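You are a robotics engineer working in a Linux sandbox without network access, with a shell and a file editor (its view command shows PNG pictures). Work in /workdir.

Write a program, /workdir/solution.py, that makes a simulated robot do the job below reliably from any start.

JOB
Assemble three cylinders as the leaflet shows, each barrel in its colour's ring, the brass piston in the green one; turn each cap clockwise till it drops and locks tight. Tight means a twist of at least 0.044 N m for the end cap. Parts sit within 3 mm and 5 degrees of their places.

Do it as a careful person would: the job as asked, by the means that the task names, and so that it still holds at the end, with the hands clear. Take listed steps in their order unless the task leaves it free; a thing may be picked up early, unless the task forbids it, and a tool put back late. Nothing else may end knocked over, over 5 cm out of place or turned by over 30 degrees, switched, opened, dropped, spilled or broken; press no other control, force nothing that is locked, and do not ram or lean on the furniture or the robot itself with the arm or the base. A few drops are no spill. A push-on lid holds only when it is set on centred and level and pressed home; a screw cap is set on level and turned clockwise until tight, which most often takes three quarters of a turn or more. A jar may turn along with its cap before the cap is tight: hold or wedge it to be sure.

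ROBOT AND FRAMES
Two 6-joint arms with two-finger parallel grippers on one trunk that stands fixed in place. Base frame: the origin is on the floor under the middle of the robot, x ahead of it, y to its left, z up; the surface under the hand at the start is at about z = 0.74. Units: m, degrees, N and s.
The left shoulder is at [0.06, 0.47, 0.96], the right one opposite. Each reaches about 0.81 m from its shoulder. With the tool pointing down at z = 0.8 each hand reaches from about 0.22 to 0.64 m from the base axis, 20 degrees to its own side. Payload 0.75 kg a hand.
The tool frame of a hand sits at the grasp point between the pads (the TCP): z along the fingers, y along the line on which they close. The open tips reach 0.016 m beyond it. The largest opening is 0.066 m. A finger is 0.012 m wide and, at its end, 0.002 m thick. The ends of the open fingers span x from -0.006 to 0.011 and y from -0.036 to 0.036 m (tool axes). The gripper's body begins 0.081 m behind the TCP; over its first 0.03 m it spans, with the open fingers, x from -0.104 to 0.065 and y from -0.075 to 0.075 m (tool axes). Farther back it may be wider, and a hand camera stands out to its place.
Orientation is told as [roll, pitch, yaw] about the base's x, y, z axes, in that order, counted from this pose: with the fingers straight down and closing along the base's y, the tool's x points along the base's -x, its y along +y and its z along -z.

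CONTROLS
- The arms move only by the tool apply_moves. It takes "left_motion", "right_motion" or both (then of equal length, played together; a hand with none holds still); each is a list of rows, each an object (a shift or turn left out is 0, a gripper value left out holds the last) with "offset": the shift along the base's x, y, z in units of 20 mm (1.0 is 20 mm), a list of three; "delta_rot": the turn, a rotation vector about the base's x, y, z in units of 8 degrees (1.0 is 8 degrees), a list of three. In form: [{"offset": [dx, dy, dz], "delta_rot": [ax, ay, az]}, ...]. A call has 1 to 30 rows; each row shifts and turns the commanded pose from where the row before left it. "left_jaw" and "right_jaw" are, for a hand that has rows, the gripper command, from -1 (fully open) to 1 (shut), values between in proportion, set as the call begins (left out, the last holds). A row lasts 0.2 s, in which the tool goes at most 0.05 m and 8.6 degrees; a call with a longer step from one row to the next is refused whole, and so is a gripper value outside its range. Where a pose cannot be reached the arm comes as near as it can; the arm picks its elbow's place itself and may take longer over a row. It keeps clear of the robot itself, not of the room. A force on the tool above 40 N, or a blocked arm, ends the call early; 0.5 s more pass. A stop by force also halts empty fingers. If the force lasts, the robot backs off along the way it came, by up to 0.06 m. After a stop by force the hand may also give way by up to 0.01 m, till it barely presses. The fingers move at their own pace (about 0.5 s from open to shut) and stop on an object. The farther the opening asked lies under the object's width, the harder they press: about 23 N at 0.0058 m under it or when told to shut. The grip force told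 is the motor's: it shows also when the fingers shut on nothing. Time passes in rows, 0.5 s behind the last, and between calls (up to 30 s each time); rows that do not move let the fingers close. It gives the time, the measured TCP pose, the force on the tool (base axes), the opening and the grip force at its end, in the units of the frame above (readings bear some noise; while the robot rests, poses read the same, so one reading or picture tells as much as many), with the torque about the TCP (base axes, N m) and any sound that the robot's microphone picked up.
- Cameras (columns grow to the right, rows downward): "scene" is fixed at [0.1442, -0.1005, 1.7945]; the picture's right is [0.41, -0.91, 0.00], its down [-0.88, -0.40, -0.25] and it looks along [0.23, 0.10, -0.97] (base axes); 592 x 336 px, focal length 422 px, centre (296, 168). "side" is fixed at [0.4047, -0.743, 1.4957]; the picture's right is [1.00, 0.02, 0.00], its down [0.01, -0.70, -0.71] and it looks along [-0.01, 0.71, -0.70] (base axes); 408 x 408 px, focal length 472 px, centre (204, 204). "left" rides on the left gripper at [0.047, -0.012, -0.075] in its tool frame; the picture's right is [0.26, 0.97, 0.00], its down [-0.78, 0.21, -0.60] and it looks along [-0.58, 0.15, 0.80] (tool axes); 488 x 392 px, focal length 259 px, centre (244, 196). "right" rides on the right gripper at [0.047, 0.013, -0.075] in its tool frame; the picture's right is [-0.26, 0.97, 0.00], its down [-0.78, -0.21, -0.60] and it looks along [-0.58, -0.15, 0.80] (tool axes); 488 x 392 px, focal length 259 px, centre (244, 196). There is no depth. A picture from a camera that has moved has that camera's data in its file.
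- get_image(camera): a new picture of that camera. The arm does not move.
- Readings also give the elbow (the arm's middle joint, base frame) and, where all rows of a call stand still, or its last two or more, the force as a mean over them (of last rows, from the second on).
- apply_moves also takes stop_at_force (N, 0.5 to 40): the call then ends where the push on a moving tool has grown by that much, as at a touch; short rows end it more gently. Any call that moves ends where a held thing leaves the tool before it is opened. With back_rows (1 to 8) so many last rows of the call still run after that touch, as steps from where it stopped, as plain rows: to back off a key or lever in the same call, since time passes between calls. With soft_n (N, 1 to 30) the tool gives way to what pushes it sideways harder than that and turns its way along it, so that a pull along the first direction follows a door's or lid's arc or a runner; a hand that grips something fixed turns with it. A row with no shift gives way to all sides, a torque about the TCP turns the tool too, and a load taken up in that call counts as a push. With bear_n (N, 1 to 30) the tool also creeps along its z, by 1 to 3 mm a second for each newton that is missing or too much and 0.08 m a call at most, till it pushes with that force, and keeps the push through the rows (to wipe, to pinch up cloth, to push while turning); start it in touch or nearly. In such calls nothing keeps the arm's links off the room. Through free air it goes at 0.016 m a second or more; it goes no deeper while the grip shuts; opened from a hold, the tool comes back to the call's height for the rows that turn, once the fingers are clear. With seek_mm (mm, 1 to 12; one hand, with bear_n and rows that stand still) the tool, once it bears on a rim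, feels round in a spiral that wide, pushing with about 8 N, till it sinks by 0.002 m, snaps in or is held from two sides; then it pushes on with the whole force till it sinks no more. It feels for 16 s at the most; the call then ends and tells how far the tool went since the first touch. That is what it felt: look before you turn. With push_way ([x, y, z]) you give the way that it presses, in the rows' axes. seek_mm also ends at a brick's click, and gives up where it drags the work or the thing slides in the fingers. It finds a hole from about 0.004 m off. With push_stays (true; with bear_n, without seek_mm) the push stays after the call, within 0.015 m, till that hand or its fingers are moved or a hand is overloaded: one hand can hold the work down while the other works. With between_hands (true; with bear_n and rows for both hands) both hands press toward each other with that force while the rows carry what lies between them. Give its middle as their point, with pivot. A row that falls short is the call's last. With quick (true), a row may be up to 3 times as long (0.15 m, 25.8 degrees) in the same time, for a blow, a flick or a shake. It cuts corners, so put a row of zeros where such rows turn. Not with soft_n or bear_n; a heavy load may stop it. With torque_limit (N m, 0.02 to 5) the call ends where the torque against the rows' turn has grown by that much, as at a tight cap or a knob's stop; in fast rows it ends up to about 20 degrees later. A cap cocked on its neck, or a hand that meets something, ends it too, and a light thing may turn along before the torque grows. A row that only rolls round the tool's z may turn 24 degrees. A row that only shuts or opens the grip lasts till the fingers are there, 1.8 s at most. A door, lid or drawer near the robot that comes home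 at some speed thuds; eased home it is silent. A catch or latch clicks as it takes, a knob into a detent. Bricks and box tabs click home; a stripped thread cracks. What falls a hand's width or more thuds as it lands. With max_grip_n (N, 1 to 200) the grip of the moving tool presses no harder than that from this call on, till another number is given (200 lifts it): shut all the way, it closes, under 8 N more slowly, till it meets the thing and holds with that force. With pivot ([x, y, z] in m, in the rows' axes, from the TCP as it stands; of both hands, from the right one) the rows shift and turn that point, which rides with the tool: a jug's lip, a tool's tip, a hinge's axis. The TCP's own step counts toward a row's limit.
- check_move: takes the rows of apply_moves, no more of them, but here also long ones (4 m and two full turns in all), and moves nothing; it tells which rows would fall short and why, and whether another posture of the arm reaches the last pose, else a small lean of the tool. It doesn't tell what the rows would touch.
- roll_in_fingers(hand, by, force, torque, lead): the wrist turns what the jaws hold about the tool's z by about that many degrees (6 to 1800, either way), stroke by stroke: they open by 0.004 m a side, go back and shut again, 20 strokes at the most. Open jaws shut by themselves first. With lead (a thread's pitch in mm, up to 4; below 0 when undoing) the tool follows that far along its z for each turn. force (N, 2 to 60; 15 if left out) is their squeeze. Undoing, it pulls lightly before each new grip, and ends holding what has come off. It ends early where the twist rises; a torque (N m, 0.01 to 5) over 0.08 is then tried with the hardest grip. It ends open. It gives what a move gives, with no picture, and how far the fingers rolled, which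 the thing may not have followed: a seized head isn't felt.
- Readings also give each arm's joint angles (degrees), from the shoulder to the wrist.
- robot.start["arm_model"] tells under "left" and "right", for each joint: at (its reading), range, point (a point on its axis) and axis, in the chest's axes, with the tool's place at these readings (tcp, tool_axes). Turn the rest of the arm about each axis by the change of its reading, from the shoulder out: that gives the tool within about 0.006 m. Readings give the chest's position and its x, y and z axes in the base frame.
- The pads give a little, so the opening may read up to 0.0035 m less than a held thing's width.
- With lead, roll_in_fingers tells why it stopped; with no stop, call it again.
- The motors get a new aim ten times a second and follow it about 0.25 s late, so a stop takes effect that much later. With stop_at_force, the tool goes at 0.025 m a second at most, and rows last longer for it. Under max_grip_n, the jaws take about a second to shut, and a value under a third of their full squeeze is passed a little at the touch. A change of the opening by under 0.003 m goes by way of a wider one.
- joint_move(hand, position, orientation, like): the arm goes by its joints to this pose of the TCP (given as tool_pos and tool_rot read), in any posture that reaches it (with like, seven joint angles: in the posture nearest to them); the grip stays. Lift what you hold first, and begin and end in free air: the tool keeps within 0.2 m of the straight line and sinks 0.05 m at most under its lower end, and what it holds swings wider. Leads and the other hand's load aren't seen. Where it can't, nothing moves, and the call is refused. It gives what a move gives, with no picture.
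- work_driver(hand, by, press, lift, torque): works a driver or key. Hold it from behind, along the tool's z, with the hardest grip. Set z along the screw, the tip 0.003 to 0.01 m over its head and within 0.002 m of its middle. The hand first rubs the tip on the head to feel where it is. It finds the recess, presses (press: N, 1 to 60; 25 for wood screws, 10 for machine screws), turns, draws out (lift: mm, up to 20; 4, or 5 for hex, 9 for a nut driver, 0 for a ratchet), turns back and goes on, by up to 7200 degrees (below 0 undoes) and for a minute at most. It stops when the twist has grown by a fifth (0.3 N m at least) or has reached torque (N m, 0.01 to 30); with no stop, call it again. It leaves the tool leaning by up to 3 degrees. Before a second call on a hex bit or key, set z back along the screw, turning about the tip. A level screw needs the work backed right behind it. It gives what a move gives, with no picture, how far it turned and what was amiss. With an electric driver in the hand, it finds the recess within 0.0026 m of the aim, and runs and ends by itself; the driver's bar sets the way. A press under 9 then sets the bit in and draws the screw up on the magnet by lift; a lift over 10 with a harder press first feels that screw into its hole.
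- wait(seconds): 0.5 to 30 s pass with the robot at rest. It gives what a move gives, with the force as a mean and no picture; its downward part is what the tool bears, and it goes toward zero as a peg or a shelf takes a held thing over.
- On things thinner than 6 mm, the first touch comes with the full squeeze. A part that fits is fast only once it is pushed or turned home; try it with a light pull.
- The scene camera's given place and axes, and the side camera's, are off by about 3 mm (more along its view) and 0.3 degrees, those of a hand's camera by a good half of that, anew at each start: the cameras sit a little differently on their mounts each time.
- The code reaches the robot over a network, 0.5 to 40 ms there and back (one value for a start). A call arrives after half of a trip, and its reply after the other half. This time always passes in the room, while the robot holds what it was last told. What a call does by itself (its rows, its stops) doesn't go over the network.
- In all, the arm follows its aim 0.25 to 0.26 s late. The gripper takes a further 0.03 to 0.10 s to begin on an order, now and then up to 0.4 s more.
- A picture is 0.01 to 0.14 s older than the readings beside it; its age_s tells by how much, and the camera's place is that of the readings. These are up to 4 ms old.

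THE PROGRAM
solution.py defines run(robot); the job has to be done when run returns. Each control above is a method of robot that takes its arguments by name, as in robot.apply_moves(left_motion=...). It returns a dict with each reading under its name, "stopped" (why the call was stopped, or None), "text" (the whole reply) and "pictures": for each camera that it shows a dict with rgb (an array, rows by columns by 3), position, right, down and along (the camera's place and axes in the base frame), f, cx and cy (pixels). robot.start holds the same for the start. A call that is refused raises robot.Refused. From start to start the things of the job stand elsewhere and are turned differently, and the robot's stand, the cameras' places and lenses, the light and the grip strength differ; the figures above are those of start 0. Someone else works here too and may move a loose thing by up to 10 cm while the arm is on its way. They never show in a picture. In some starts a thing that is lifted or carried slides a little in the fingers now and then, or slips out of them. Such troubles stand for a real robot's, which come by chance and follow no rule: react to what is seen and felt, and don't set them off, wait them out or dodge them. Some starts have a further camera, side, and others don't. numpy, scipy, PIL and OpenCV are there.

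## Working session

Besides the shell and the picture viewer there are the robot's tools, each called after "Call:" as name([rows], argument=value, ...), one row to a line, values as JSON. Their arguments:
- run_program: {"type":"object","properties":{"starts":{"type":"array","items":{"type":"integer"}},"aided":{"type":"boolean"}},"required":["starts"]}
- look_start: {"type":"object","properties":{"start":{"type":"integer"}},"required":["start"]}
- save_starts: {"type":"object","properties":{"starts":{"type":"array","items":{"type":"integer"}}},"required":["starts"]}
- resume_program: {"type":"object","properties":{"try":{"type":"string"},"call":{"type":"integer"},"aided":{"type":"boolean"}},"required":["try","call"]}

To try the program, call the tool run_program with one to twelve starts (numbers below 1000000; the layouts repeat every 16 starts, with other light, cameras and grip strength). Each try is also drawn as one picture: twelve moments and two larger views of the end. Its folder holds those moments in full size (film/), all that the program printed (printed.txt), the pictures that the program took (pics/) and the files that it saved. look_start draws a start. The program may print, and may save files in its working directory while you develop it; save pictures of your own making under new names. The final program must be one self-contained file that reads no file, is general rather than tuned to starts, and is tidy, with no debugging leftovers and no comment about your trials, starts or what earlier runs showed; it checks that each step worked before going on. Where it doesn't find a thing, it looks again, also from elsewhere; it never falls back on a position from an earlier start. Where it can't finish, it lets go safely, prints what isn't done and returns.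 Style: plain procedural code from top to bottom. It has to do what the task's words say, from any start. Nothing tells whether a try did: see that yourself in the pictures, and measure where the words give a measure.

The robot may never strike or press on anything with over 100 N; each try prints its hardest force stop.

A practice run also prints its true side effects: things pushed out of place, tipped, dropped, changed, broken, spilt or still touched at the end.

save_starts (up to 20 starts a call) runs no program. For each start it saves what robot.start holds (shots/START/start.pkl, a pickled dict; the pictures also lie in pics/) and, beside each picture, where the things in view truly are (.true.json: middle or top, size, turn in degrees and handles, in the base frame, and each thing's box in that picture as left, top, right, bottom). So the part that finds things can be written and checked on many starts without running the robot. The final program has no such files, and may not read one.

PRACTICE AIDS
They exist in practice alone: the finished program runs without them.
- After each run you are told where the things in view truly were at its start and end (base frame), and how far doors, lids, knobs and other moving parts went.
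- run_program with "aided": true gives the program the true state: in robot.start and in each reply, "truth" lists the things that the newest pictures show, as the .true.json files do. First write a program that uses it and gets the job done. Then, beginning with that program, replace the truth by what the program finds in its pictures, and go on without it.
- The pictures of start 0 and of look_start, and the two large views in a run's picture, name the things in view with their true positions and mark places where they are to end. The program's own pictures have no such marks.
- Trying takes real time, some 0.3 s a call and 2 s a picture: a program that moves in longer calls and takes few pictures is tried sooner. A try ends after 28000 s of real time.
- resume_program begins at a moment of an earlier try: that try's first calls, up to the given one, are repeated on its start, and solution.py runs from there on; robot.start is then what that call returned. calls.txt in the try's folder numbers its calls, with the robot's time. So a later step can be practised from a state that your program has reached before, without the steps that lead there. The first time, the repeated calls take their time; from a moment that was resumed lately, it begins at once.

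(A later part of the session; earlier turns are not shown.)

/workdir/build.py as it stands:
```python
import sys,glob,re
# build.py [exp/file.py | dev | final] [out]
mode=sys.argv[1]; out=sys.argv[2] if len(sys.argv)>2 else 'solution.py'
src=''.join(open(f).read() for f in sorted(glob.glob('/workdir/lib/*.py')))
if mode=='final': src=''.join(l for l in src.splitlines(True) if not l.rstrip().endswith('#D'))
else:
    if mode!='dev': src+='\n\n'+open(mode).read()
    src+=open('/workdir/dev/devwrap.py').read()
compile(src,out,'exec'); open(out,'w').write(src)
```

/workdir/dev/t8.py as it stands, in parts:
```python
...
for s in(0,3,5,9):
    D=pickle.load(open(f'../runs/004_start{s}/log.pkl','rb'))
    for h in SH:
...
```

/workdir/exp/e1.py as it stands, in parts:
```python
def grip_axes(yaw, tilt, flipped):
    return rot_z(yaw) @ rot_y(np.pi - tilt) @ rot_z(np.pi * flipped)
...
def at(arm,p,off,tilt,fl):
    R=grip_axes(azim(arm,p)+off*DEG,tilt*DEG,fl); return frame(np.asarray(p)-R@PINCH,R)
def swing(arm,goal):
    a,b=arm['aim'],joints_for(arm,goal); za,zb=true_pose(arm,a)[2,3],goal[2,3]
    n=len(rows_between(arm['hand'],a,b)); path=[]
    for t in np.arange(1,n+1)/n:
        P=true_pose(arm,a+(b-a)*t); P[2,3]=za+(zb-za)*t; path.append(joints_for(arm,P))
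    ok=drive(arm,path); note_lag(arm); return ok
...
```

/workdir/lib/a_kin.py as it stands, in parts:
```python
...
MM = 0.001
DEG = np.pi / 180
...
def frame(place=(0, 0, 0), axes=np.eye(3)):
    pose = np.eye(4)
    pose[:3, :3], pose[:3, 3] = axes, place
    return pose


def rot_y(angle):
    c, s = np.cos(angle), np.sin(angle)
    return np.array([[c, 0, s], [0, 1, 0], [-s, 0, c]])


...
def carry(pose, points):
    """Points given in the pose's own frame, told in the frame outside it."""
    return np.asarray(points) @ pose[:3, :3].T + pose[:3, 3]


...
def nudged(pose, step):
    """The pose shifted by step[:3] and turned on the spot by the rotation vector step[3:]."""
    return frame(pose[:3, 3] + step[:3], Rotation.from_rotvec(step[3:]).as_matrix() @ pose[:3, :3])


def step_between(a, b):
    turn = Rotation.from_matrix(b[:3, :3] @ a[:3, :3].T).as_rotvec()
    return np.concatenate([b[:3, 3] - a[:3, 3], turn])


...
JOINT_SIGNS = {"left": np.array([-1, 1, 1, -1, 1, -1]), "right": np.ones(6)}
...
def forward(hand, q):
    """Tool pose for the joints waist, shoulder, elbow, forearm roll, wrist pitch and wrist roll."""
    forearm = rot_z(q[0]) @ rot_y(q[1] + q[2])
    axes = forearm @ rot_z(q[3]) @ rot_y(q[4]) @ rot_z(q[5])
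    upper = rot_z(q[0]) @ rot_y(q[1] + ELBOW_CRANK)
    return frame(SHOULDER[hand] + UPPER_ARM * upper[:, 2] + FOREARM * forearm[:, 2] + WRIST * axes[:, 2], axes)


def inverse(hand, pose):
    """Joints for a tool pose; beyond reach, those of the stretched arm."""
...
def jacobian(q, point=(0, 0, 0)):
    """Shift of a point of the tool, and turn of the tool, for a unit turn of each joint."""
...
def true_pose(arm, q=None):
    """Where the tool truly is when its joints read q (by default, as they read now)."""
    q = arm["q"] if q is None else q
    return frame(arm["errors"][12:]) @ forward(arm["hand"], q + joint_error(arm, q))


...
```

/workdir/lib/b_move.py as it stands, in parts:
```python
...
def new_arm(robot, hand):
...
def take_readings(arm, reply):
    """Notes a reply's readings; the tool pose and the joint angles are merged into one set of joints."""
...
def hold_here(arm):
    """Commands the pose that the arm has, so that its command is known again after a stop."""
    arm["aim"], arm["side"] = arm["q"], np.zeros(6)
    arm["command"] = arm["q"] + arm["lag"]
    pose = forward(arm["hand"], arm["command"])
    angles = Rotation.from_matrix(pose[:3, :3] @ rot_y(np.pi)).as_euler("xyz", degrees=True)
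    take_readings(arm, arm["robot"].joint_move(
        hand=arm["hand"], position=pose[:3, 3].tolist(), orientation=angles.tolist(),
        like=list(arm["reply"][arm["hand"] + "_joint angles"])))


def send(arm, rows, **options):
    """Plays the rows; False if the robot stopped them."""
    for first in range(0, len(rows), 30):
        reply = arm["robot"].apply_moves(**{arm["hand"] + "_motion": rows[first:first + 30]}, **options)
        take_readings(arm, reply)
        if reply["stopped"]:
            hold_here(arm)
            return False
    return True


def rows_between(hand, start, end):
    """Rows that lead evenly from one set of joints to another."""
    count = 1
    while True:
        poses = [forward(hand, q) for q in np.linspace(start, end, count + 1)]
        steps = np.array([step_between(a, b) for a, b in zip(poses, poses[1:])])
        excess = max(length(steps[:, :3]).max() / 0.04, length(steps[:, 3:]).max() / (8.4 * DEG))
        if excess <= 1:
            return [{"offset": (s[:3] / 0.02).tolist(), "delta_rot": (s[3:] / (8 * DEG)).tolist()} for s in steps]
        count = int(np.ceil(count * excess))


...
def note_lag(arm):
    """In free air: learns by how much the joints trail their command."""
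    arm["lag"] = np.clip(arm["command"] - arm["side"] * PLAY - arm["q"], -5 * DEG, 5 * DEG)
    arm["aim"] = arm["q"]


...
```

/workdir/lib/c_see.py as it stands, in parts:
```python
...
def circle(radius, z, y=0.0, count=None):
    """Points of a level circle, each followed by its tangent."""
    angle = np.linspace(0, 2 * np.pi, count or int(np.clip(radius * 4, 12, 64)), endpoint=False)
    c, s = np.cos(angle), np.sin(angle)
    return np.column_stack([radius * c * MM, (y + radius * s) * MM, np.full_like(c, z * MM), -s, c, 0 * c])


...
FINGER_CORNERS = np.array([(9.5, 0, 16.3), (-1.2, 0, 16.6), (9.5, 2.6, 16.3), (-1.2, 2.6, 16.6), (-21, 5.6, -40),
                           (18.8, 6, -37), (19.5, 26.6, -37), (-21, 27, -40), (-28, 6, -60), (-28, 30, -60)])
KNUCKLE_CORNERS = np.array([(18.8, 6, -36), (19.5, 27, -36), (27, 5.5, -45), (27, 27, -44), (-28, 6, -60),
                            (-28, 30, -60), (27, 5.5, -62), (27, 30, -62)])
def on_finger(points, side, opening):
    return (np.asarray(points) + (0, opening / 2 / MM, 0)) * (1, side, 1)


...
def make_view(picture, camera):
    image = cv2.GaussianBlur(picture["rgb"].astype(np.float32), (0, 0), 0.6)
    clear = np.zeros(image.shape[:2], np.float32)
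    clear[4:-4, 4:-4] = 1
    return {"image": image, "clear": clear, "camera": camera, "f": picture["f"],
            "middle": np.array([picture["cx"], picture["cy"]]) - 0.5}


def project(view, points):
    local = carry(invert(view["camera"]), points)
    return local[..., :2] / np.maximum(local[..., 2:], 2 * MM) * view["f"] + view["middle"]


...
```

View /workdir/v/a.png

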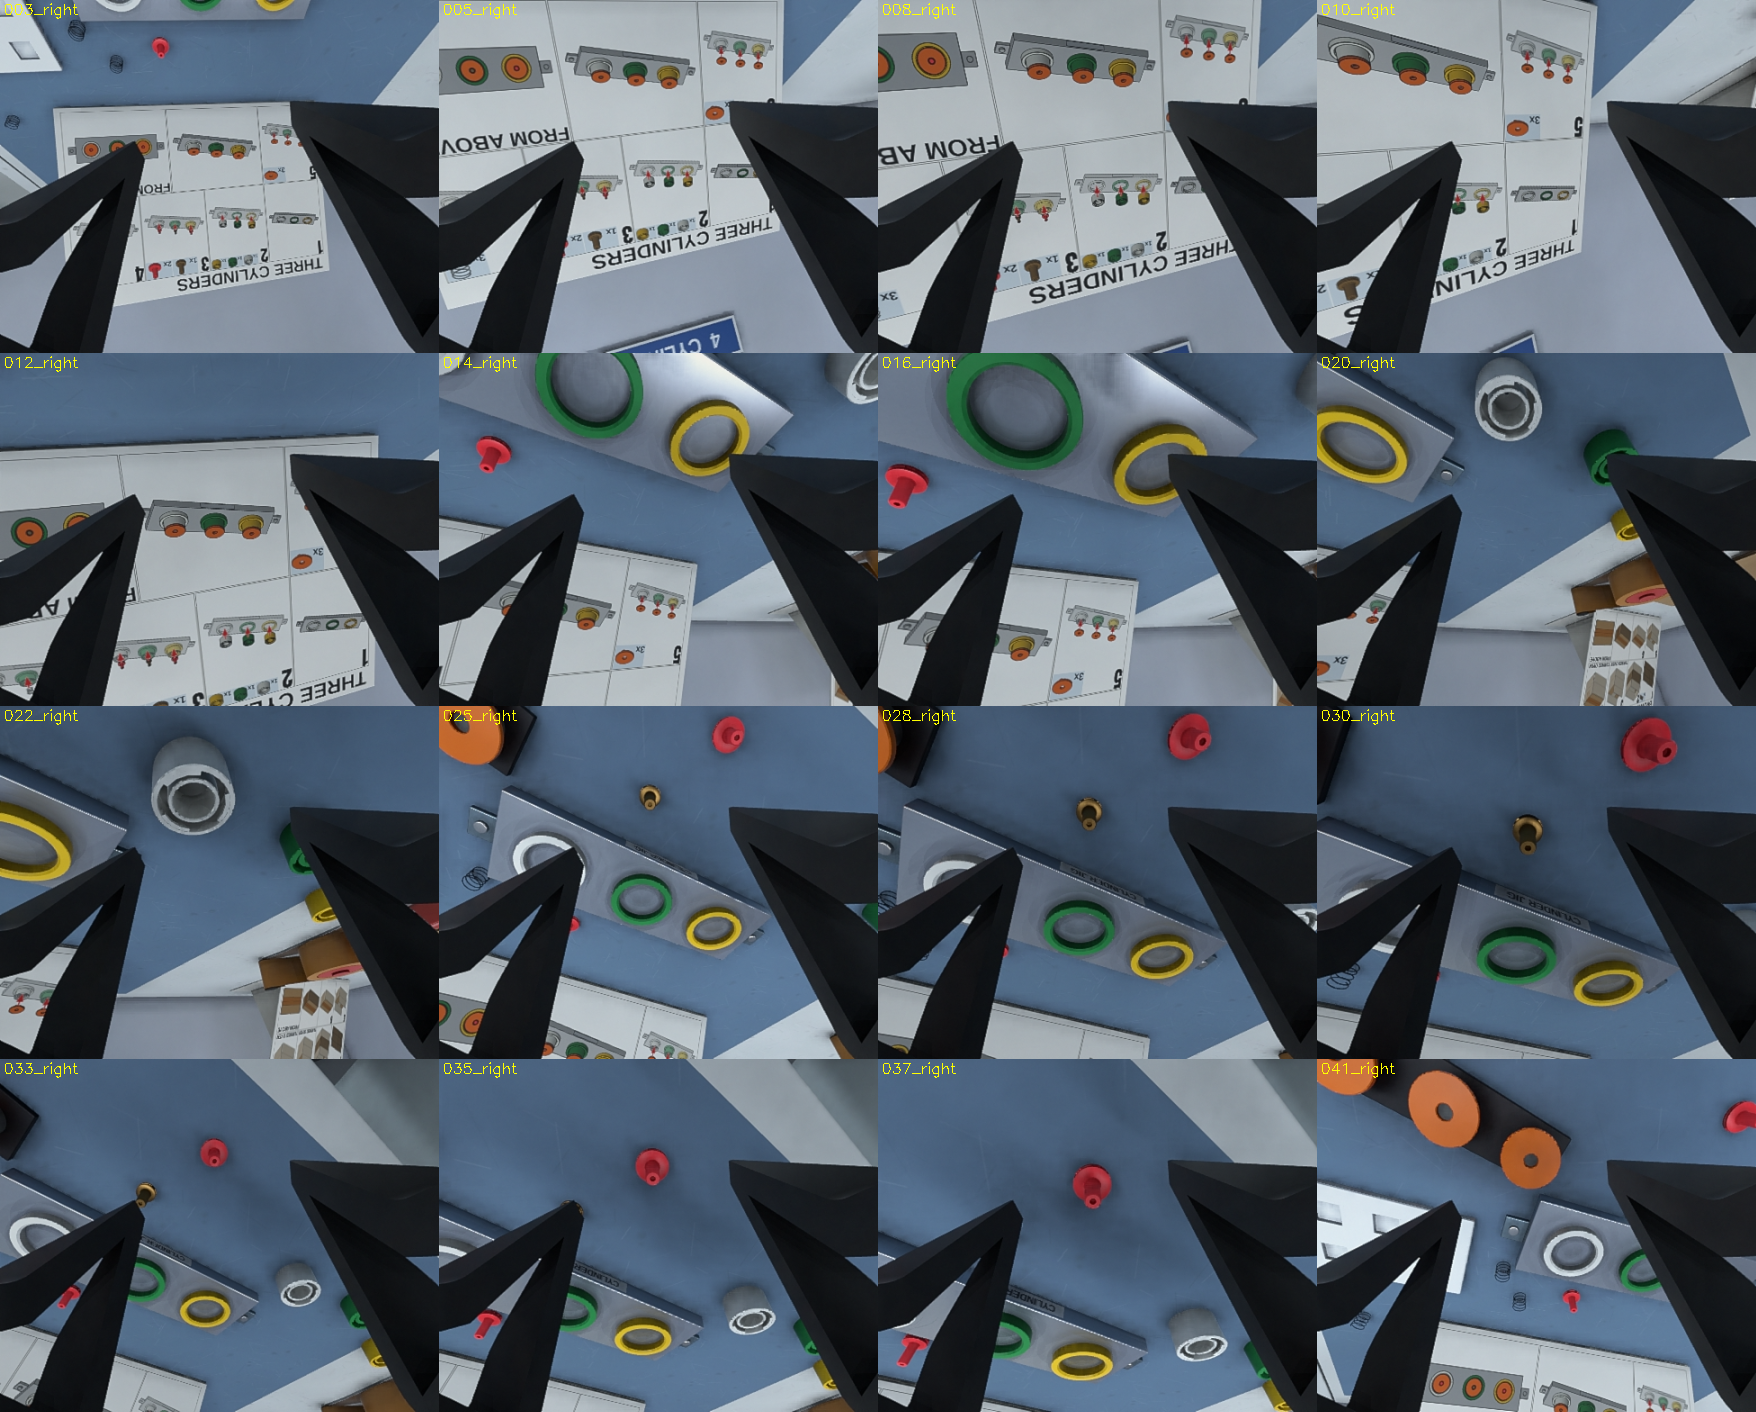

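```bash
cd /workdir; cat > dev/L.py <<'E'
import glob,pickle,sys,os
exec(''.join(open(f).read() for f in sorted(glob.glob('/workdir/lib/*.py'))))
np.set_printoptions(precision=2,suppress=True,linewidth=220)
U=np.repeat([MM,DEG],3)
def dbg(*a): print(*[f"{x:.2f}" if isinstance(x,(float,np.floating)) else x for x in a])
def note(*a,**k): pass
def slim(v): return None
def rundir(r): return r if os.path.isdir(r) else glob.glob(f'/workdir/runs/{r}')[0]
def load(r): return pickle.load(open(rundir(r)+'/log.pkl','rb'))
def picfile(r,call): return glob.glob(rundir(r)+f'/pics/{call+1:03d}_*.png')[0]
def rgb(r,call): return cv2.imread(picfile(r,call))[:,:,::-1].copy()
def mask_fingers(view,opening):
    for side, corners in itertools.product((-1, 1), (FINGER_CORNERS, KNUCKLE_CORNERS)):
        pixels = project(view, carry(view['tool'], on_finger(corners, side, opening) * MM))
        hull = cv2.convexHull(np.round(pixels).astype(np.int32))
        cv2.fillConvexPoly(view["clear"], hull, 0); cv2.polylines(view["clear"], [hull], True, 0, 7)
def noteview(r,n):
    s=n['view']; im=rgb(r,s.get('call',n['call'])); v=make_view(dict(rgb=im,f=s['f'],cx=s['middle'][0]+.5,cy=s['middle'][1]+.5),s['camera']); v.update(s,rgb=im)
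    if 'tool' in s: mask_fingers(v,s.get('opening',n.get('opening')))
    return v
def trace(D,h):
    out=[];P=None
    for i,(n,k,r) in enumerate(D['log']):
        if isinstance(r,str): continue
        if n=='joint_move' and k['hand']==h: P=frame(k['position'],Rotation.from_euler('xyz',k['orientation'],degrees=True).as_matrix()@rot_y(np.pi)); path=[inverse(h,P)]
        elif n=='apply_moves' and h+'_motion' in k and P is not None:
            path=[]
            for w in k[h+'_motion']:
                P=nudged(P,np.r_[np.array(w.get('offset',[0,0,0]))*.02,np.array(w.get('delta_rot',[0,0,0]))*8*DEG]); path.append(inverse(h,P))
        else: continue
        a={'hand':h}; take_readings(a,r); out.append(dict(i=i+1,path=np.array(path),c=path[-1],q=a['q'],r=r,k=k,tau=jacobian(a['q']).T@np.r_[r[h+'_force'],r[h+'_torque']]))
    return out
def crop(v,centre,half,size=300,pts=(),text='',gamma=1):
    u=project(v,np.asarray(centre)); s=size/2/half
    M=np.array([[s,0,size/2-s*u[0]],[0,s,size/2-s*u[1]]])
    im=cv2.warpAffine((255*(v.get('rgb',v['image'])[:,:,::-1]/255.)**gamma).astype(np.uint8),M,(size,size),flags=cv2.INTER_CUBIC)
    for P,col in zip(pts,[(255,0,255),(255,255,0),(0,255,255),(0,0,255)]):
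        for p in P@M[:,:2].T+M[:,2]: cv2.circle(im,(int(p[0]*16),int(p[1]*16)),12,col,-1,cv2.LINE_AA,4)
    cv2.putText(im,text,(3,13),0,.42,(0,255,255),1); return im
def sheet(ims,cols,out='/workdir/v/a.png'):
    ims=list(ims)+[ims[0]*0]*(-len(ims)%cols); cv2.imwrite(out,np.vstack([np.hstack(ims[i:i+cols]) for i in range(0,len(ims),cols)]))
E
cd dev; python3 - <<'E'
from L import *
import matplotlib; matplotlib.use('Agg')
E
python3 - <<'E'
from L import *
D=load('007_start0'); T=trace(D,'right')
for a,b in zip(T,T[1:]):
    if 198<=b['i']<230 or 33<b['i']<52: print(b['i'],round(b['r']['time_s']-a['r']['time_s'],1),'dc',(b['c']-a['c'])/DEG,'dq',(b['q']-a['q'])/DEG,'lag',(b['c']-b['q'])/DEG)
E
head -12 ../runs/007_start0/calls.txt | cut -c1-200
```

```text
34 2.1 dc [-0.47  7.78  2.36 -9.39 -7.41 11.2 ] dq [-0.15  6.63  2.26 -9.62 -7.51 11.48] lag [-0.12 -0.37 -0.21 -0.17  0.12  0.37]
35 0.9 dc [-0.   -1.65  0.    1.27  0.46 -1.24] dq [-0.   -0.57  0.05  1.04  0.62 -0.68] lag [-0.12 -1.45 -0.26  0.05 -0.04 -0.2 ]
36 1.0 dc [ 0.    1.71  0.   -0.68 -0.84 -0.16] dq [-0.02  0.63  0.01 -0.08 -1.04 -0.59] lag [-0.1  -0.36 -0.27 -0.54  0.16  0.23]
37 0.9 dc [-0.   -1.72  0.   -0.13  0.75  0.65] dq [-0.01 -0.41  0.03 -0.55  0.82  0.55] lag [-0.1  -1.67 -0.3  -0.12  0.09  0.33]
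38 0.9 dc [ 0.    0.    0.    0.83 -0.66 -0.52] dq [ 0.01 -0.03  0.04  0.62 -0.35  0.03] lag [-0.11 -1.65 -0.34  0.08 -0.22 -0.23]
39 0.9 dc [ 0.    0.   -0.   -0.7  -0.04 -0.15] dq [-0.03 -0.01 -0.02 -0.8  -0.24  0.  ] lag [-0.08 -1.64 -0.32  0.18 -0.02 -0.38]
40 0.9 dc [-0.    1.51  0.    0.93  0.42 -0.19] dq [ 0.01  0.3  -0.03  0.92  0.29 -0.28] lag [-0.09 -0.43 -0.29  0.2   0.1  -0.29]
41 1.0 dc [ 0.   -1.58 -0.   -0.73 -0.41  0.34] dq [-0.08 -0.29  0.01  0.78 -0.16 -1.3 ] lag [-0.01 -1.72 -0.3  -1.31 -0.14  1.35]
42 0.9 dc [-0.03 -0.   -0.   -0.47 -0.02  0.63] dq [-0.02 -0.09 -0.01 -1.59 -0.15  1.79] lag [-0.01 -1.63 -0.29 -0.19 -0.02  0.18]
44 1.7 dc [  0.62   6.77   0.36 -10.88  -3.93  11.71] dq [  0.37   5.54  -0.   -10.6   -3.71  11.4 ] lag [ 0.23 -0.41  0.08 -0.47 -0.24  0.49]
45 0.9 dc [ 0.    0.03  0.    2.    0.93 -1.79] dq [ 0.07  0.1   0.08  2.27  1.05 -1.81] lag [ 0.16 -0.47 -0.   -0.75 -0.36  0.51]
46 1.0 dc [-0.6  -1.53  0.   -0.74 -0.98 -0.11] dq [-0.16 -0.24  0.04 -1.77 -1.42  0.62] lag [-0.28 -1.76 -0.04  0.29  0.08 -0.22]
47 0.9 dc [ 0.    1.53  0.    1.49  1.03 -0.36] dq [-0.1   0.27  0.01  1.11  0.72  0.31] lag [-0.18 -0.5  -0.05  0.67  0.39 -0.89]
48 0.9 dc [ 0.   -1.58 -0.    0.41 -0.44 -1.17] dq [-0.05 -0.38  0.01  0.85  0.05 -1.34] lag [-0.14 -1.7  -0.06  0.23 -0.09 -0.72]
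49 1.0 dc [ 0.    1.59 -0.   -0.62 -0.27 -0.08] dq [ 0.04  0.13  0.1  -0.35 -0.26 -0.68] lag [-0.18 -0.24 -0.16 -0.05 -0.11 -0.13]
50 0.9 dc [-0.    0.   -0.   -0.39 -0.07  1.43] dq [-0.02  0.21 -0.05 -0.26 -0.18  1.27] lag [-0.16 -0.45 -0.12 -0.19  0.01  0.03]
51 0.9 dc [-0.   -1.56  0.    0.44  0.42 -0.63] dq [ 0.02 -0.3  -0.01  0.83  0.89 -1.07] lag [-0.17 -1.71 -0.11 -0.58 -0.46  0.47]
199 1.6 dc [  0.   -10.3   -3.54  -1.26  13.4    0.94] dq [  0.   -10.36  -2.73  -2.2   13.33   1.66] lag [-0.06 -1.66 -0.65  0.35 -0.15 -0.17]
200 4.9 dc [   3.24   -8.11   15.41  -37.66   -6.48 -115.73] dq [   2.94   -8.43   14.7   -36.91   -6.61 -115.67] lag [ 0.24 -1.34  0.06 -0.4  -0.02 -0.24]
201 1.9 dc [ -0.5    8.95   1.83 -14.98  -6.35  16.62] dq [  0.01   7.86   2.17 -15.39  -6.49  16.7 ] lag [-0.27 -0.24 -0.28  0.    0.13 -0.32]
202 1.1 dc [ 0.   -1.74  0.   -1.68 -0.14  1.75] dq [-0.03 -0.79 -0.02 -1.8   0.19  1.79] lag [-0.24 -1.2  -0.27  0.13 -0.2  -0.36]
203 0.9 dc [ 0.    1.84 -0.    0.63 -0.35 -0.47] dq [ 0.    0.98  0.02 -0.22 -0.47  0.29] lag [-0.24 -0.34 -0.29  0.98 -0.08 -1.12]
204 0.9 dc [-0.   -1.94  0.    0.35  0.4  -0.35] dq [-0.06 -0.83 -0.01  1.5   0.16 -1.51] lag [-0.18 -1.44 -0.27 -0.18  0.16  0.04]
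205 0.9 dc [-0.    1.68 -0.   -1.22 -0.43  1.08] dq [-0.02  0.66 -0.01 -1.39 -0.14  1.11] lag [-0.16 -0.42 -0.27 -0.01 -0.13  0.01]
206 0.9 dc [ 0.   -1.79  0.    1.04 -0.01 -0.72] dq [ 0.04 -0.71 -0.03  1.62  0.06 -1.08] lag [-0.2  -1.51 -0.24 -0.58 -0.2   0.38]
207 1.0 dc [ 0.    1.74  0.   -1.34  0.08  0.96] dq [-0.05  0.54 -0.   -1.4  -0.21  0.8 ] lag [-0.15 -0.31 -0.24 -0.52  0.09  0.54]
208 0.9 dc [ 0.   -1.62  0.    1.02  0.39 -0.64] dq [ 0.   -0.62  0.01 -0.32  0.45  1.07] lag [-0.15 -1.31 -0.24  0.83  0.03 -1.18]
209 0.9 dc [-0.    1.79  0.    0.89 -0.59 -1.36] dq [-0.03  0.87  0.    1.08 -0.36 -1.72] lag [-0.12 -0.39 -0.25  0.64 -0.2  -0.82]
211 1.8 dc [  0.08   6.78  -0.11 -19.87  -2.95  20.76] dq [  0.     6.55   0.06 -17.85  -2.88  18.55] lag [-0.05 -0.17 -0.42 -1.38 -0.27  1.39]
212 0.9 dc [ 0.   -1.65  0.   -0.08  0.38  0.53] dq [-0.01 -0.46 -0.02 -0.81  0.16  1.39] lag [-0.04 -1.35 -0.39 -0.64 -0.05  0.53]
213 0.9 dc [ 0.    1.61  0.    1.33 -0.38 -1.36] dq [ 0.01  0.55 -0.03  1.48 -0.25 -1.12] lag [-0.05 -0.29 -0.37 -0.8  -0.19  0.28]
214 1.0 dc [-0.   -1.73 -0.   -0.73  0.5  -0.15] dq [-0.   -0.67 -0.01 -0.68  0.37 -0.58] lag [-0.05 -1.35 -0.36 -0.85 -0.06  0.7 ]
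215 0.9 dc [-0.    1.74  0.    0.8  -0.47  0.67] dq [ 0.01  0.74 -0.05 -0.63 -0.34  1.87] lag [-0.06 -0.36 -0.31  0.58 -0.18 -0.49]
216 0.9 dc [ 0.   -1.8   0.    1.3   0.52 -2.06] dq [-0.01 -0.75 -0.04  1.24  0.23 -1.96] lag [-0.05 -1.41 -0.28  0.64  0.11 -0.59]
217 0.9 dc [-0.    1.75  0.    0.43  0.   -0.18] dq [ 0.01  0.38  0.06  1.38  0.09 -1.12] lag [-0.05 -0.05 -0.34 -0.3   0.02  0.35]
218 0.9 dc [ 0.    0.    0.   -1.9  -0.43  1.81] dq [ 0.    0.27 -0.05 -1.02 -0.3   1.07] lag [-0.06 -0.32 -0.29 -1.18 -0.11  1.09]
219 1.0 dc [-0.   -1.7   0.   -0.02  0.52 -0.14] dq [ 0.   -0.75  0.01 -0.57  0.42  0.53] lag [-0.06 -1.28 -0.3  -0.63 -0.01  0.41]
221 5.5 dc [-8.54 -0.37 -4.26 71.33 -2.21 79.54] dq [-8.41 -0.21 -4.75 70.48 -1.92 79.99] lag [-0.2  -1.44  0.2   0.22 -0.3  -0.03]
222 1.0 dc [ 0.    1.72  0.    0.43  0.2  -0.81] dq [-0.    0.59  0.26  0.34  0.1  -0.37] lag [-0.2  -0.31 -0.06  0.31 -0.2  -0.46]
223 0.9 dc [ 0.   -1.76  0.    0.07 -0.75 -0.12] dq [-0.05 -0.68  0.01  1.09 -0.37 -1.19] lag [-0.14 -1.38 -0.07 -0.71 -0.59  0.61]
224 0.9 dc [ 0.    1.74  0.   -0.96 -0.26  0.88] dq [-0.05  0.77  0.01 -1.93 -0.53  1.86] lag [-0.1  -0.41 -0.08  0.27 -0.31 -0.38]
225 0.9 dc [ 0.   -1.84 -0.    2.11  0.56 -1.96] dq [ 0.02 -0.71 -0.01  1.38  0.31 -1.02] lag [-0.11 -1.54 -0.07  1.   -0.06 -1.33]
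226 1.0 dc [-0.    1.68  0.    0.21 -0.21 -0.51] dq [-0.01  0.51 -0.    0.54  0.2  -0.76] lag [-0.11 -0.36 -0.06  0.67 -0.48 -1.07]
227 0.9 dc [ 0.   -1.63  0.   -0.68 -0.32  0.51] dq [ 0.04 -0.65  0.03 -0.21  0.07 -0.01] lag [-0.15 -1.35 -0.1   0.21 -0.87 -0.55]
228 0.9 dc [-0.    1.82  0.   -0.37 -0.36  0.55] dq [-0.    0.56 -0.02 -0.3  -1.04  0.1 ] lag [-0.14 -0.09 -0.08  0.13 -0.18 -0.1 ]
229 0.9 dc [-0.    0.    0.    0.05  0.88  0.37] dq [-0.01  0.31  0.01 -0.7   0.73  1.2 ] lag [-0.13 -0.4  -0.09  0.88 -0.03 -0.94]
1 0.8 s joint_move
2 3.7 s apply_moves
3 4.4 s joint_move
4 8.2 s apply_moves
5 8.2 s get_image
6 8.2 s get_image
7 12.6 s apply_moves
8 12.6 s get_image
9 12.7 s get_image
10 14.7 s apply_moves
11 14.7 s get_image
12 17.2 s apply_movesTraceback (most recent call last):
  File "<stdin>", line 2, in <module>
ModuleNotFoundError: No module named 'matplotlib'
```

```bash
cd /workdir; cat exp/e1.py > exp/x.py; cat >> exp/x.py <<'E'
def run(robot):
    a=new_arm(robot,'right'); hold_here(a); note_lag(a)
    b=new_arm(robot,'left'); hold_here(b); swing(b,frame((0.3,.47,1.02),grip_axes(0,0,0)))
    swing(a,at(a,(.45,-.1,.85),-25,25,1))
    def series(tag,f,n=10):
        Q=[]
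        for i in range(n):
            f(i); Q.append(np.r_[(a['q']-a['command'])/DEG,true_pose(a)[:3,3]*1000])
        Q=np.array(Q); dbg(tag,'sd of change',np.diff(Q,axis=0).std(0),'roll',Q[:,3],'pitch',Q[:,4])
    dbg(a['q']/DEG)
    series('empty',lambda i:send(a,[{}]*2))
    for d in(.2,1,2,4,8): series('z out+back %g'%d,lambda i:send(a,[{'offset':[0,0,d/20]},{'offset':[0,0,-d/20]},{}]))
    for d in(.5,2,8): series('spin out+back %g'%d,lambda i:send(a,rows_between('right',a['command'],a['command']+np.eye(6)[5]*d*DEG)+rows_between('right',a['command']+np.eye(6)[5]*d*DEG,a['command'])+[{}]))
    def step(j,d):
        c=a['command']+np.eye(6)[j]*d*DEG; r=rows_between('right',a['command'],c); a['command']=c; send(a,r+[{}])
    for d in(.1,.25,.5,1): series('pitch step %g'%d,lambda i:step(4,d*(1 if i<6 else -1)),12)
    for d in(.2,.5,1): series('roll step %g'%d,lambda i:step(3,d*(1 if i<6 else -1)),12)
    def jm(j,d):
        a['command']=a['command']+np.eye(6)[j]*d*DEG; a['lag']=a['command']-a['q']; hold_here(a)
    series('jm same',lambda i:jm(4,0))
    for d in(.25,1): series('jm pitch %g'%d,lambda i:jm(4,d*(1 if i<6 else -1)),12)
    series('jm shoulder',lambda i:jm(1,1.5*(-1)**i),12)
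E
python3 build.py exp/x.py
```

```text
(no output)
```

Call:
run_program(starts=[0], aided=true)

```text
start 0: the program ran to its end; ended at 221 s after 224 calls; force stops 0; side effects: none; picture: runs/008_start0/film.png
truly, at the start (base frame, m): wide-bore barrel middle [0.414, 0.263, 0.752], turned 66.0 degrees; large piston middle [0.331, -0.089, 0.751], turned -131.0 degrees; coil spring middle [0.522, -0.215, 0.748], turned 28.0 degrees; narrow-bore barrel middle [0.373, 0.155, 0.752], turned 6.0 degrees; small piston middle [0.389, -0.115, 0.751], turned -68.0 degrees; coil spring middle [0.65, -0.359, 0.748], turned 99.0 degrees; wide-bore barrel middle [0.388, 0.06, 0.752], turned 67.0 degrees; large piston middle [0.544, -0.128, 0.751], turned 85.0 degrees; coil spring middle [0.563, -0.186, 0.748], turned -47.0 degrees; end cap middle [0.398, -0.223, 0.764], turned -102.0 degrees; end cap middle [0.386, -0.28, 0.764], turned -67.0 degrees; end cap middle [0.374, -0.337, 0.764], turned -32.0 degrees; red tape gun middle [0.459, 0.419, 0.769], turned 10.0 degrees; cap stand middle [0.386, -0.28, 0.752], turned -102.0 degrees
truly, at the end (base frame, m): wide-bore barrel middle [0.414, 0.263, 0.752], turned 66.0 degrees; large piston middle [0.331, -0.089, 0.751], turned -131.0 degrees; coil spring middle [0.522, -0.215, 0.748], turned 28.0 degrees; narrow-bore barrel middle [0.373, 0.155, 0.752], turned 6.0 degrees; small piston middle [0.389, -0.115, 0.751], turned -68.0 degrees; coil spring middle [0.65, -0.359, 0.748], turned 99.0 degrees; wide-bore barrel middle [0.388, 0.06, 0.752], turned 67.0 degrees; large piston middle [0.544, -0.128, 0.751], turned 85.0 degrees; coil spring middle [0.563, -0.186, 0.748], turned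 -47.0 degrees; end cap middle [0.398, -0.223, 0.764], turned -102.0 degrees; end cap middle [0.386, -0.28, 0.764], turned -67.0 degrees; end cap middle [0.374, -0.337, 0.764], turned -32.0 degrees; cap stand middle [0.386, -0.28, 0.752], turned -102.0 degrees; small parts tray middle [0.52, -0.325, 0.744], turned -90.0 degrees; leaflet middle [0.735, -0.088, 0.873], turned -92.0 degrees; red tape gun middle [0.459, 0.419, 0.769], turned 10.0 degrees
truly, parts that move: brown carton back bottom flap turns from 90 (shut) to 0 (open) degrees: 0 at the start, 0 to 0 on the way, 0 at the end; brown carton right wall turns from 90 (shut) to 0 (open) degrees: 2 at the start, 2 to 2 on the way, 2 at the end; brown carton back wall turns from 90 (shut) to 0 (open) degrees: 178 at the start, 178 to 178 on the way, 178 at the end
calls 224 real 73 cpu 1
```

```bash
cd /workdir; cat runs/008_start0/dbg.txt | sed 's/  */ /g'
```

```text
[4] [ 48.27 29.58 92.21 -19.39 39.04 -137.36]
[14] empty sd of change [0.01 0.01 0.02 0.01 0.04 0.01 0.05 0.05 0.07] roll [0.54 0.57 0.56 0.54 0.54 0.54 0.56 0.55 0.55 0.55] pitch [0.23 0.24 0.14 0.17 0.17 0.16 0.18 0.15 0.14 0.14]
[24] z out+back 0.2 sd of change [0.01 0.02 0.02 0.01 0.01 0. 0.04 0.11 0.06] roll [0.55 0.55 0.56 0.54 0.54 0.54 0.54 0.54 0.54 0.54] pitch [0.13 0.14 0.15 0.18 0.17 0.14 0.13 0.13 0.13 0.12]
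[34] z out+back 1 sd of change [0. 0.01 0.01 0.01 0.05 0.01 0.09 0.14 0.07] roll [0.54 0.56 0.56 0.56 0.56 0.56 0.53 0.55 0.56 0.55] pitch [ 0.13 0.16 0.16 0.15 0.14 0.02 0.05 -0.05 -0.05 -0.05]
[44] z out+back 2 sd of change [0.01 0.01 0.02 0.01 0.06 0.02 0.13 0.17 0.07] roll [0.57 0.56 0.56 0.56 0.59 0.59 0.58 0.58 0.58 0.58] pitch [-0.06 0.06 0.07 0.12 0.23 0.23 0.16 0.16 0.16 0.15]
[54] z out+back 4 sd of change [0.01 0.01 0.02 0.02 0.1 0.02 0.19 0.32 0.13] roll [0.64 0.69 0.69 0.69 0.68 0.69 0.69 0.65 0.65 0.67] pitch [0.33 0.42 0.28 0.24 0.35 0.29 0.23 0.14 0.31 0.21]
[64] z out+back 8 sd of change [0.01 0.01 0.02 0.08 0.1 0.09 0.22 0.29 0.11] roll [0.66 0.59 0.67 0.69 0.66 0.66 0.64 0.64 0.58 0.37] pitch [0.12 0.03 0.27 0.15 0.11 0.12 0.1 0.15 0.14 0.25]
[74] spin out+back 0.5 sd of change [0.01 0.01 0.01 0.04 0.02 0.07 0.07 0.09 0.03] roll [0.05 0.17 0.24 0.24 0.24 0.24 0.24 0.23 0.22 0.24] pitch [ 0.04 0.06 0.04 0.04 0.04 0.05 0.05 0.01 -0.01 0.01]
[84] spin out+back 2 sd of change [0.02 0.01 0.02 0.24 0.13 0.34 0.53 0.48 0.18] roll [ 0.22 0.06 -0.02 -0.04 0.6 0.35 0.26 0.14 0.15 0.12] pitch [-0.07 0.13 0.04 0.23 0.23 0.24 0.34 0.14 0.02 0.02]
[94] spin out+back 8 sd of change [0.01 0.02 0.03 0.12 0.26 0.2 0.51 0.6 0.27] roll [ 0.15 0.03 0.09 -0.03 -0.04 -0.06 0.04 0.05 0.26 0.05] pitch [-0.05 0.05 0.34 -0.25 0.03 0.01 0.06 0.21 0.32 0.14]
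[106] pitch step 0.1 sd of change [0.01 0.02 0.01 0.16 0.2 0.13 0.22 0.81 0.21] roll [ 0.06 0.08 0.08 0.06 0.06 -0.2 -0.2 -0.2 0.28 0.26 0.26 0.26] pitch [ 0.13 0.02 -0.08 -0.27 -0.37 0.14 0.24 0.33 0.04 0.05 0.15 0.25]
[118] pitch step 0.25 sd of change [0.01 0.03 0.03 0.23 0.24 0.02 0.53 1.01 0.24] roll [ 0.27 0.48 0.24 0.24 0.17 -0.14 -0.14 0.03 0.09 0.15 0.47 -0.03] pitch [ 0.03 -0.05 0.21 -0.04 -0.38 -0.35 -0.1 -0.25 0.01 0.32 0.33 -0.04]
[130] pitch step 0.5 sd of change [0.01 0.02 0.03 0.26 0.31 0.14 1.09 1.83 0.6 ] roll [ 0.07 0.14 0.28 0.07 0.07 0.05 0.35 -0.13 0.15 0.25 0.28 -0.26] pitch [-0.36 0.23 -0.19 -0.37 -0.04 0.05 0.34 0.31 0.63 0.44 0.06 0.3 ]
[142] pitch step 1 sd of change [0.02 0.02 0.02 0.2 0.28 0.29 1.5 2.93 0.77] roll [ 0.36 0.24 0.01 0.07 0.05 0.06 0.36 -0.13 -0.03 -0.02 -0.03 0.13] pitch [-0.18 -0.16 -0.08 -0.16 -0.39 -0.35 0.33 0.25 0.07 0.36 0.04 0.42]
[154] roll step 0.2 sd of change [0.01 0.01 0.02 0.28 0.2 0.21 0.83 0.45 0.45] roll [ 0.17 0.03 -0.17 0.27 -0.05 0.34 -0.12 0.06 0.19 0.35 0.54 0.73] pitch [ 0.07 0.07 0.07 0.05 0.03 0.4 -0.06 -0.07 -0.06 0.2 0.26 0.27]
[166] roll step 0.5 sd of change [0.02 0.02 0.02 0.27 0.32 0.06 1.31 0.79 0.61] roll [ 0.07 -0.25 -0.37 -0.45 0.15 -0.05 0.04 -0.01 0.49 0.45 0.36 0.36] pitch [ 0.22 -0.21 -0.29 -0.29 0.54 0.54 0.05 0.04 0.04 -0.07 -0.02 -0.04]
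[178] roll step 1 sd of change [0.02 0.02 0.04 0.37 0.14 0.14 1.93 1.18 0.58] roll [-0.01 0.06 -0.14 -0.13 -0.01 0.11 0.68 -0.12 0.34 -0.04 0.15 0.43] pitch [ 0. -0.08 0.25 0.23 0.26 0.24 0.37 0.24 0.26 0.08 0.13 0.31]
[188] jm same sd of change [0. 0.01 0.01 0.01 0.02 0.02 0. 0. 0.03] roll [0.28 0.28 0.28 0.27 0.3 0.3 0.3 0.3 0.3 0.3 ] pitch [0.33 0.33 0.32 0.27 0.27 0.27 0.27 0.27 0.27 0.27]
[200] jm pitch 0.25 sd of change [0.01 0.03 0.03 0.17 0.33 0.04 0.58 1.24 0.29] roll [ 0.3 0.29 -0.01 0.16 0.2 -0.14 -0.15 0.17 0.16 0.15 0.16 0.17] pitch [ 0.02 -0.37 0. -0.06 -0.21 -0.08 0.39 0.48 -0.21 -0.02 0.29 0.47]
[212] jm pitch 1 sd of change [0.02 0.03 0.05 0.12 0.22 0.05 1.69 2.94 0.83] roll [-0.15 -0.14 -0.05 0.05 0.18 0.16 0.26 0.25 0.28 -0.06 -0.04 0.07] pitch [-0.05 -0.32 -0.04 0.18 0.05 -0.13 0.06 0.18 0.47 0.28 0.47 0.15]
[224] jm shoulder sd of change [0.01 1.5 0.02 0.25 0.3 0.12 0.84 0.89 0.46] roll [ 0.04 0.28 0.15 -0.15 -0.15 0.26 0.12 0.08 -0. 0.25 -0.24 -0.02] pitch [ 0.12 0.33 -0.27 -0.02 -0.23 0.08 0.05 0.37 0.24 0.26 -0.21 0.03]
```

```bash
cd /workdir/dev; python3 - <<'E'
from L import *
X=[];Y=[];Z=[]
for run,h in(('007_start0','right'),('007_start0','left'),('008_start0','right')):
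    D=load(run); T=trace(D,h)
    for t in T:
        r=t['r']; P=frame(r[h+'_tool_pos'],Rotation.from_euler('xyz',r[h+'_tool_rot'],degrees=True).as_matrix()@rot_y(np.pi))
        t['n']=step_between(forward(h,t['q']),P)
        t['nj']=np.radians(np.delete(r[h+"_joint angles"],2))*JOINT_SIGNS[h]-t['q']
    print('reading resid sd',np.std([t['n'] for t in T],0)/U,np.std([t['nj'] for t in T],0)/DEG,'mean',np.mean([t['nj'] for t in T],0)/DEG)
    for a,b in zip(T,T[1:]):
        if run[2]=='8' and b['i']<84: continue
        Ji=np.linalg.inv(jacobian(b['q']))
        X.append([Ji@a['n'],Ji@b['n'],np.sign(b['c']-a['c'])*DEG,a['q']-a['c']]); Y.append(b['q']-b['c']); Z.append(np.r_[b['q'],b['c']-a['c']])
X=np.array(X)/DEG;Y=np.array(Y)/DEG;Z=np.array(Z)/DEG
for j in range(6):
    A=np.c_[X[:,:,j],np.ones(len(X))]; c=np.linalg.lstsq(A,Y[:,j],rcond=None)[0]; print(j,c,Y[:,j].std(),(Y[:,j]-A@c).std())
for lo,hi in((14,22),(22,30),(30,38),(38,45),(45,90)):
    k=(Z[:,4]>lo)&(Z[:,4]<hi); print(lo,k.sum(),Y[k].std(0),Z[k,2].mean())
D=load('008_start0'); T=trace(D,'right')
for t in T:
    if 84<t['i']<107: print(t['i'],t['r']['right_tool_pos'],t['r']['right_tool_rot'],t['r']['right_joint angles'],t['tau'][3:])
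E
```

```text
reading resid sd [0.01 0.01 0.01 0.03 0.04 0.02] [0.03 0.04 0.03 0.02 0.02 0.02] mean [ 0.   -0.01  0.   -0.02  0.01 -0.02]
reading resid sd [0.01 0.01 0.01 0.03 0.03 0.02] [0.03 0.04 0.03 0.02 0.02 0.02] mean [ 0.01 -0.01 -0.    0.02  0.01  0.02]
reading resid sd [0.01 0.01 0.   0.03 0.03 0.03] [0.02 0.03 0.03 0.02 0.02 0.02] mean [-0.   -0.01 -0.   -0.02 -0.01 -0.02]
0 [-0.37 -0.05 -0.07  0.63  0.01] 0.15892403944634415 0.115803253079166
1 [ 0.69 -1.91 -0.48  0.33  0.68] 0.5861332009607509 0.41834476063040904
2 [-0.45  0.45 -0.11  0.46  0.22] 0.28879238885617436 0.2460442697406348
3 [ 0.19  0.15 -0.1   0.25 -0.01] 0.4671057366157618 0.43360797009686536
4 [-0.31 -0.12 -0.09  0.25  0.08] 0.24979744533364587 0.22351062852258508
5 [ 0.19 -0.03 -0.17  0.34  0.07] 0.49816728796968646 0.43842037993113975
14 146 [0.17 0.59 0.2  0.66 0.23 0.69] 122.8052389175019
22 94 [0.19 0.7  0.32 0.43 0.25 0.49] 105.15913328832069
30 37 [0.17 0.72 0.42 0.36 0.34 0.43] 87.79194876954112
38 154 [0.07 0.32 0.12 0.21 0.23 0.22] 91.98292142905245
45 15 [0.23 0.7  0.64 0.22 0.33 0.42] 84.45698412383109
85 [0.4395, -0.1097, 0.8449] [0.9, 23.5, -161.6] [48.2, 30.0, 0.0, 92.7, -19.8, 38.7, -136.6] [ 0.07 -0.06  0.1 ]
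86 [0.4396, -0.1101, 0.8449] [1.1, 23.5, -161.5] [48.2, 30.0, 0.0, 92.7, -19.9, 38.8, -136.6] [0.09 0.08 0.06]
87 [0.4391, -0.1106, 0.8445] [1.2, 23.2, -161.6] [48.2, 30.0, 0.0, 92.7, -19.9, 39.1, -136.6] [0.09 0.18 0.07]
88 [0.44, -0.1093, 0.8448] [0.8, 23.7, -161.8] [48.2, 30.0, 0.0, 92.7, -20.0, 38.5, -136.3] [ 0.09 -0.26  0.09]
89 [0.4398, -0.1101, 0.8445] [1.1, 23.5, -161.6] [48.2, 30.0, 0.0, 92.7, -20.0, 38.8, -136.5] [ 0.04 -0.01  0.02]
90 [0.4398, -0.1101, 0.8445] [1.0, 23.5, -161.7] [48.2, 30.0, 0.0, 92.7, -20.0, 38.8, -136.3] [0.14 0.04 0.02]
91 [0.4395, -0.11, 0.8444] [1.1, 23.4, -161.6] [48.2, 30.0, 0.0, 92.7, -19.9, 38.8, -136.5] [0.13 0.03 0.02]
92 [0.4394, -0.1105, 0.8442] [1.2, 23.3, -161.5] [48.2, 30.0, 0.0, 92.7, -19.9, 39.0, -136.6] [ 0.09 -0.06  0.09]
93 [0.4386, -0.1105, 0.844] [1.2, 23.1, -161.3] [48.2, 30.0, 0.0, 92.7, -19.7, 39.1, -136.9] [-0.02  0.11  0.04]
94 [0.4393, -0.1101, 0.8445] [1.2, 23.4, -161.4] [48.2, 30.0, 0.0, 92.7, -19.9, 38.9, -136.7] [0.01 0.07 0.  ]
95 [0.4391, -0.1101, 0.8444] [1.3, 23.3, -161.3] [48.2, 30.0, 0.0, 92.7, -19.9, 39.0, -136.8] [0.02 0.34 0.02]
96 [0.4391, -0.1101, 0.8445] [1.2, 23.3, -161.3] [48.2, 30.1, 0.0, 92.7, -19.9, 39.0, -136.8] [ 0.09  0.31 -0.01]
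97 [0.4391, -0.1101, 0.8444] [1.2, 23.3, -161.3] [48.2, 30.1, 0.0, 92.7, -19.9, 39.0, -136.8] [ 0.   -0.33  0.06]
98 [0.4392, -0.1098, 0.8445] [1.2, 23.4, -161.3] [48.2, 30.1, 0.0, 92.7, -19.9, 38.9, -136.8] [-0.07 -0.07  0.01]
99 [0.4392, -0.1099, 0.8444] [1.2, 23.4, -161.3] [48.2, 30.1, 0.0, 92.7, -19.9, 38.9, -136.8] [-0.07 -0.35  0.02]
100 [0.4386, -0.112, 0.8438] [1.8, 23.0, -161.1] [48.2, 30.1, 0.0, 92.7, -20.2, 39.5, -136.8] [ 0.05  0.06 -0.  ]
101 [0.4386, -0.1119, 0.8438] [1.8, 23.0, -161.1] [48.2, 30.1, 0.0, 92.7, -20.2, 39.5, -136.8] [-0.1   0.32 -0.02]
102 [0.4387, -0.1119, 0.8438] [1.8, 23.0, -161.1] [48.2, 30.1, 0.0, 92.7, -20.2, 39.5, -136.8] [ 0.12  0.04 -0.01]
103 [0.4383, -0.1103, 0.8441] [1.3, 23.1, -161.0] [48.2, 30.1, 0.0, 92.7, -19.7, 39.1, -137.2] [ 0.03  0.23 -0.01]
104 [0.4385, -0.11, 0.8442] [1.3, 23.2, -161.0] [48.2, 30.1, 0.0, 92.7, -19.7, 39.0, -137.2] [0.01 0.2  0.01]
105 [0.4385, -0.11, 0.8442] [1.3, 23.2, -161.0] [48.2, 30.1, 0.0, 92.7, -19.7, 39.0, -137.2] [-0.02  0.09 -0.02]
106 [0.4385, -0.11, 0.8442] [1.3, 23.2, -161.0] [48.2, 30.1, 0.0, 92.7, -19.7, 39.0, -137.2] [-0.01  0.37  0.01]
```

```bash
cd /workdir/dev; python3 - <<'E'
from L import *
D=load('007_start0'); ims=[]
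N=[n for n in D['notes'] if n['dz']<.02 or n['fl']==0]
seen={}
for n in N:
    key=(tuple(n['c']),n['fl']); seen[key]=n
for n in seen.values():
    v=noteview('007_start0',n); c=n['c']+[-.004,-.008,0]
    ims.append(crop(v,c,n['t']['size'][0]*1500+14,300,text=f"{n['name']} {n['call']}",gamma=.7))
print(len(ims)); sheet(ims,6)
E
```

```text
Traceback (most recent call last):
  File "<stdin>", line 8, in <module>
  File "/workdir/dev/L.py", line 18, in noteview
    s=n['view']; im=rgb(r,s.get('call',n['call'])); v=make_view(dict(rgb=im,f=s['f'],cx=s['middle'][0]+.5,cy=s['middle'][1]+.5),s['camera']); v.update(s,rgb=im)
                    ~~~^^^^^^^^^^^^^^^^^^^^^^^^^^^
  File "/workdir/dev/L.py", line 11, in rgb
    def rgb(r,call): return cv2.imread(picfile(r,call))[:,:,::-1].copy()
                                       ~~~~~~~^^^^^^^^
  File "/workdir/dev/L.py", line 10, in picfile
    def picfile(r,call): return glob.glob(rundir(r)+f'/pics/{call+1:03d}_*.png')[0]
                                ~~~~~~~~~~~~~~~~~~~~~~~~~~~~~~~~~~~~~~~~~~~~~~~~^^^
IndexError: list index out of range
```

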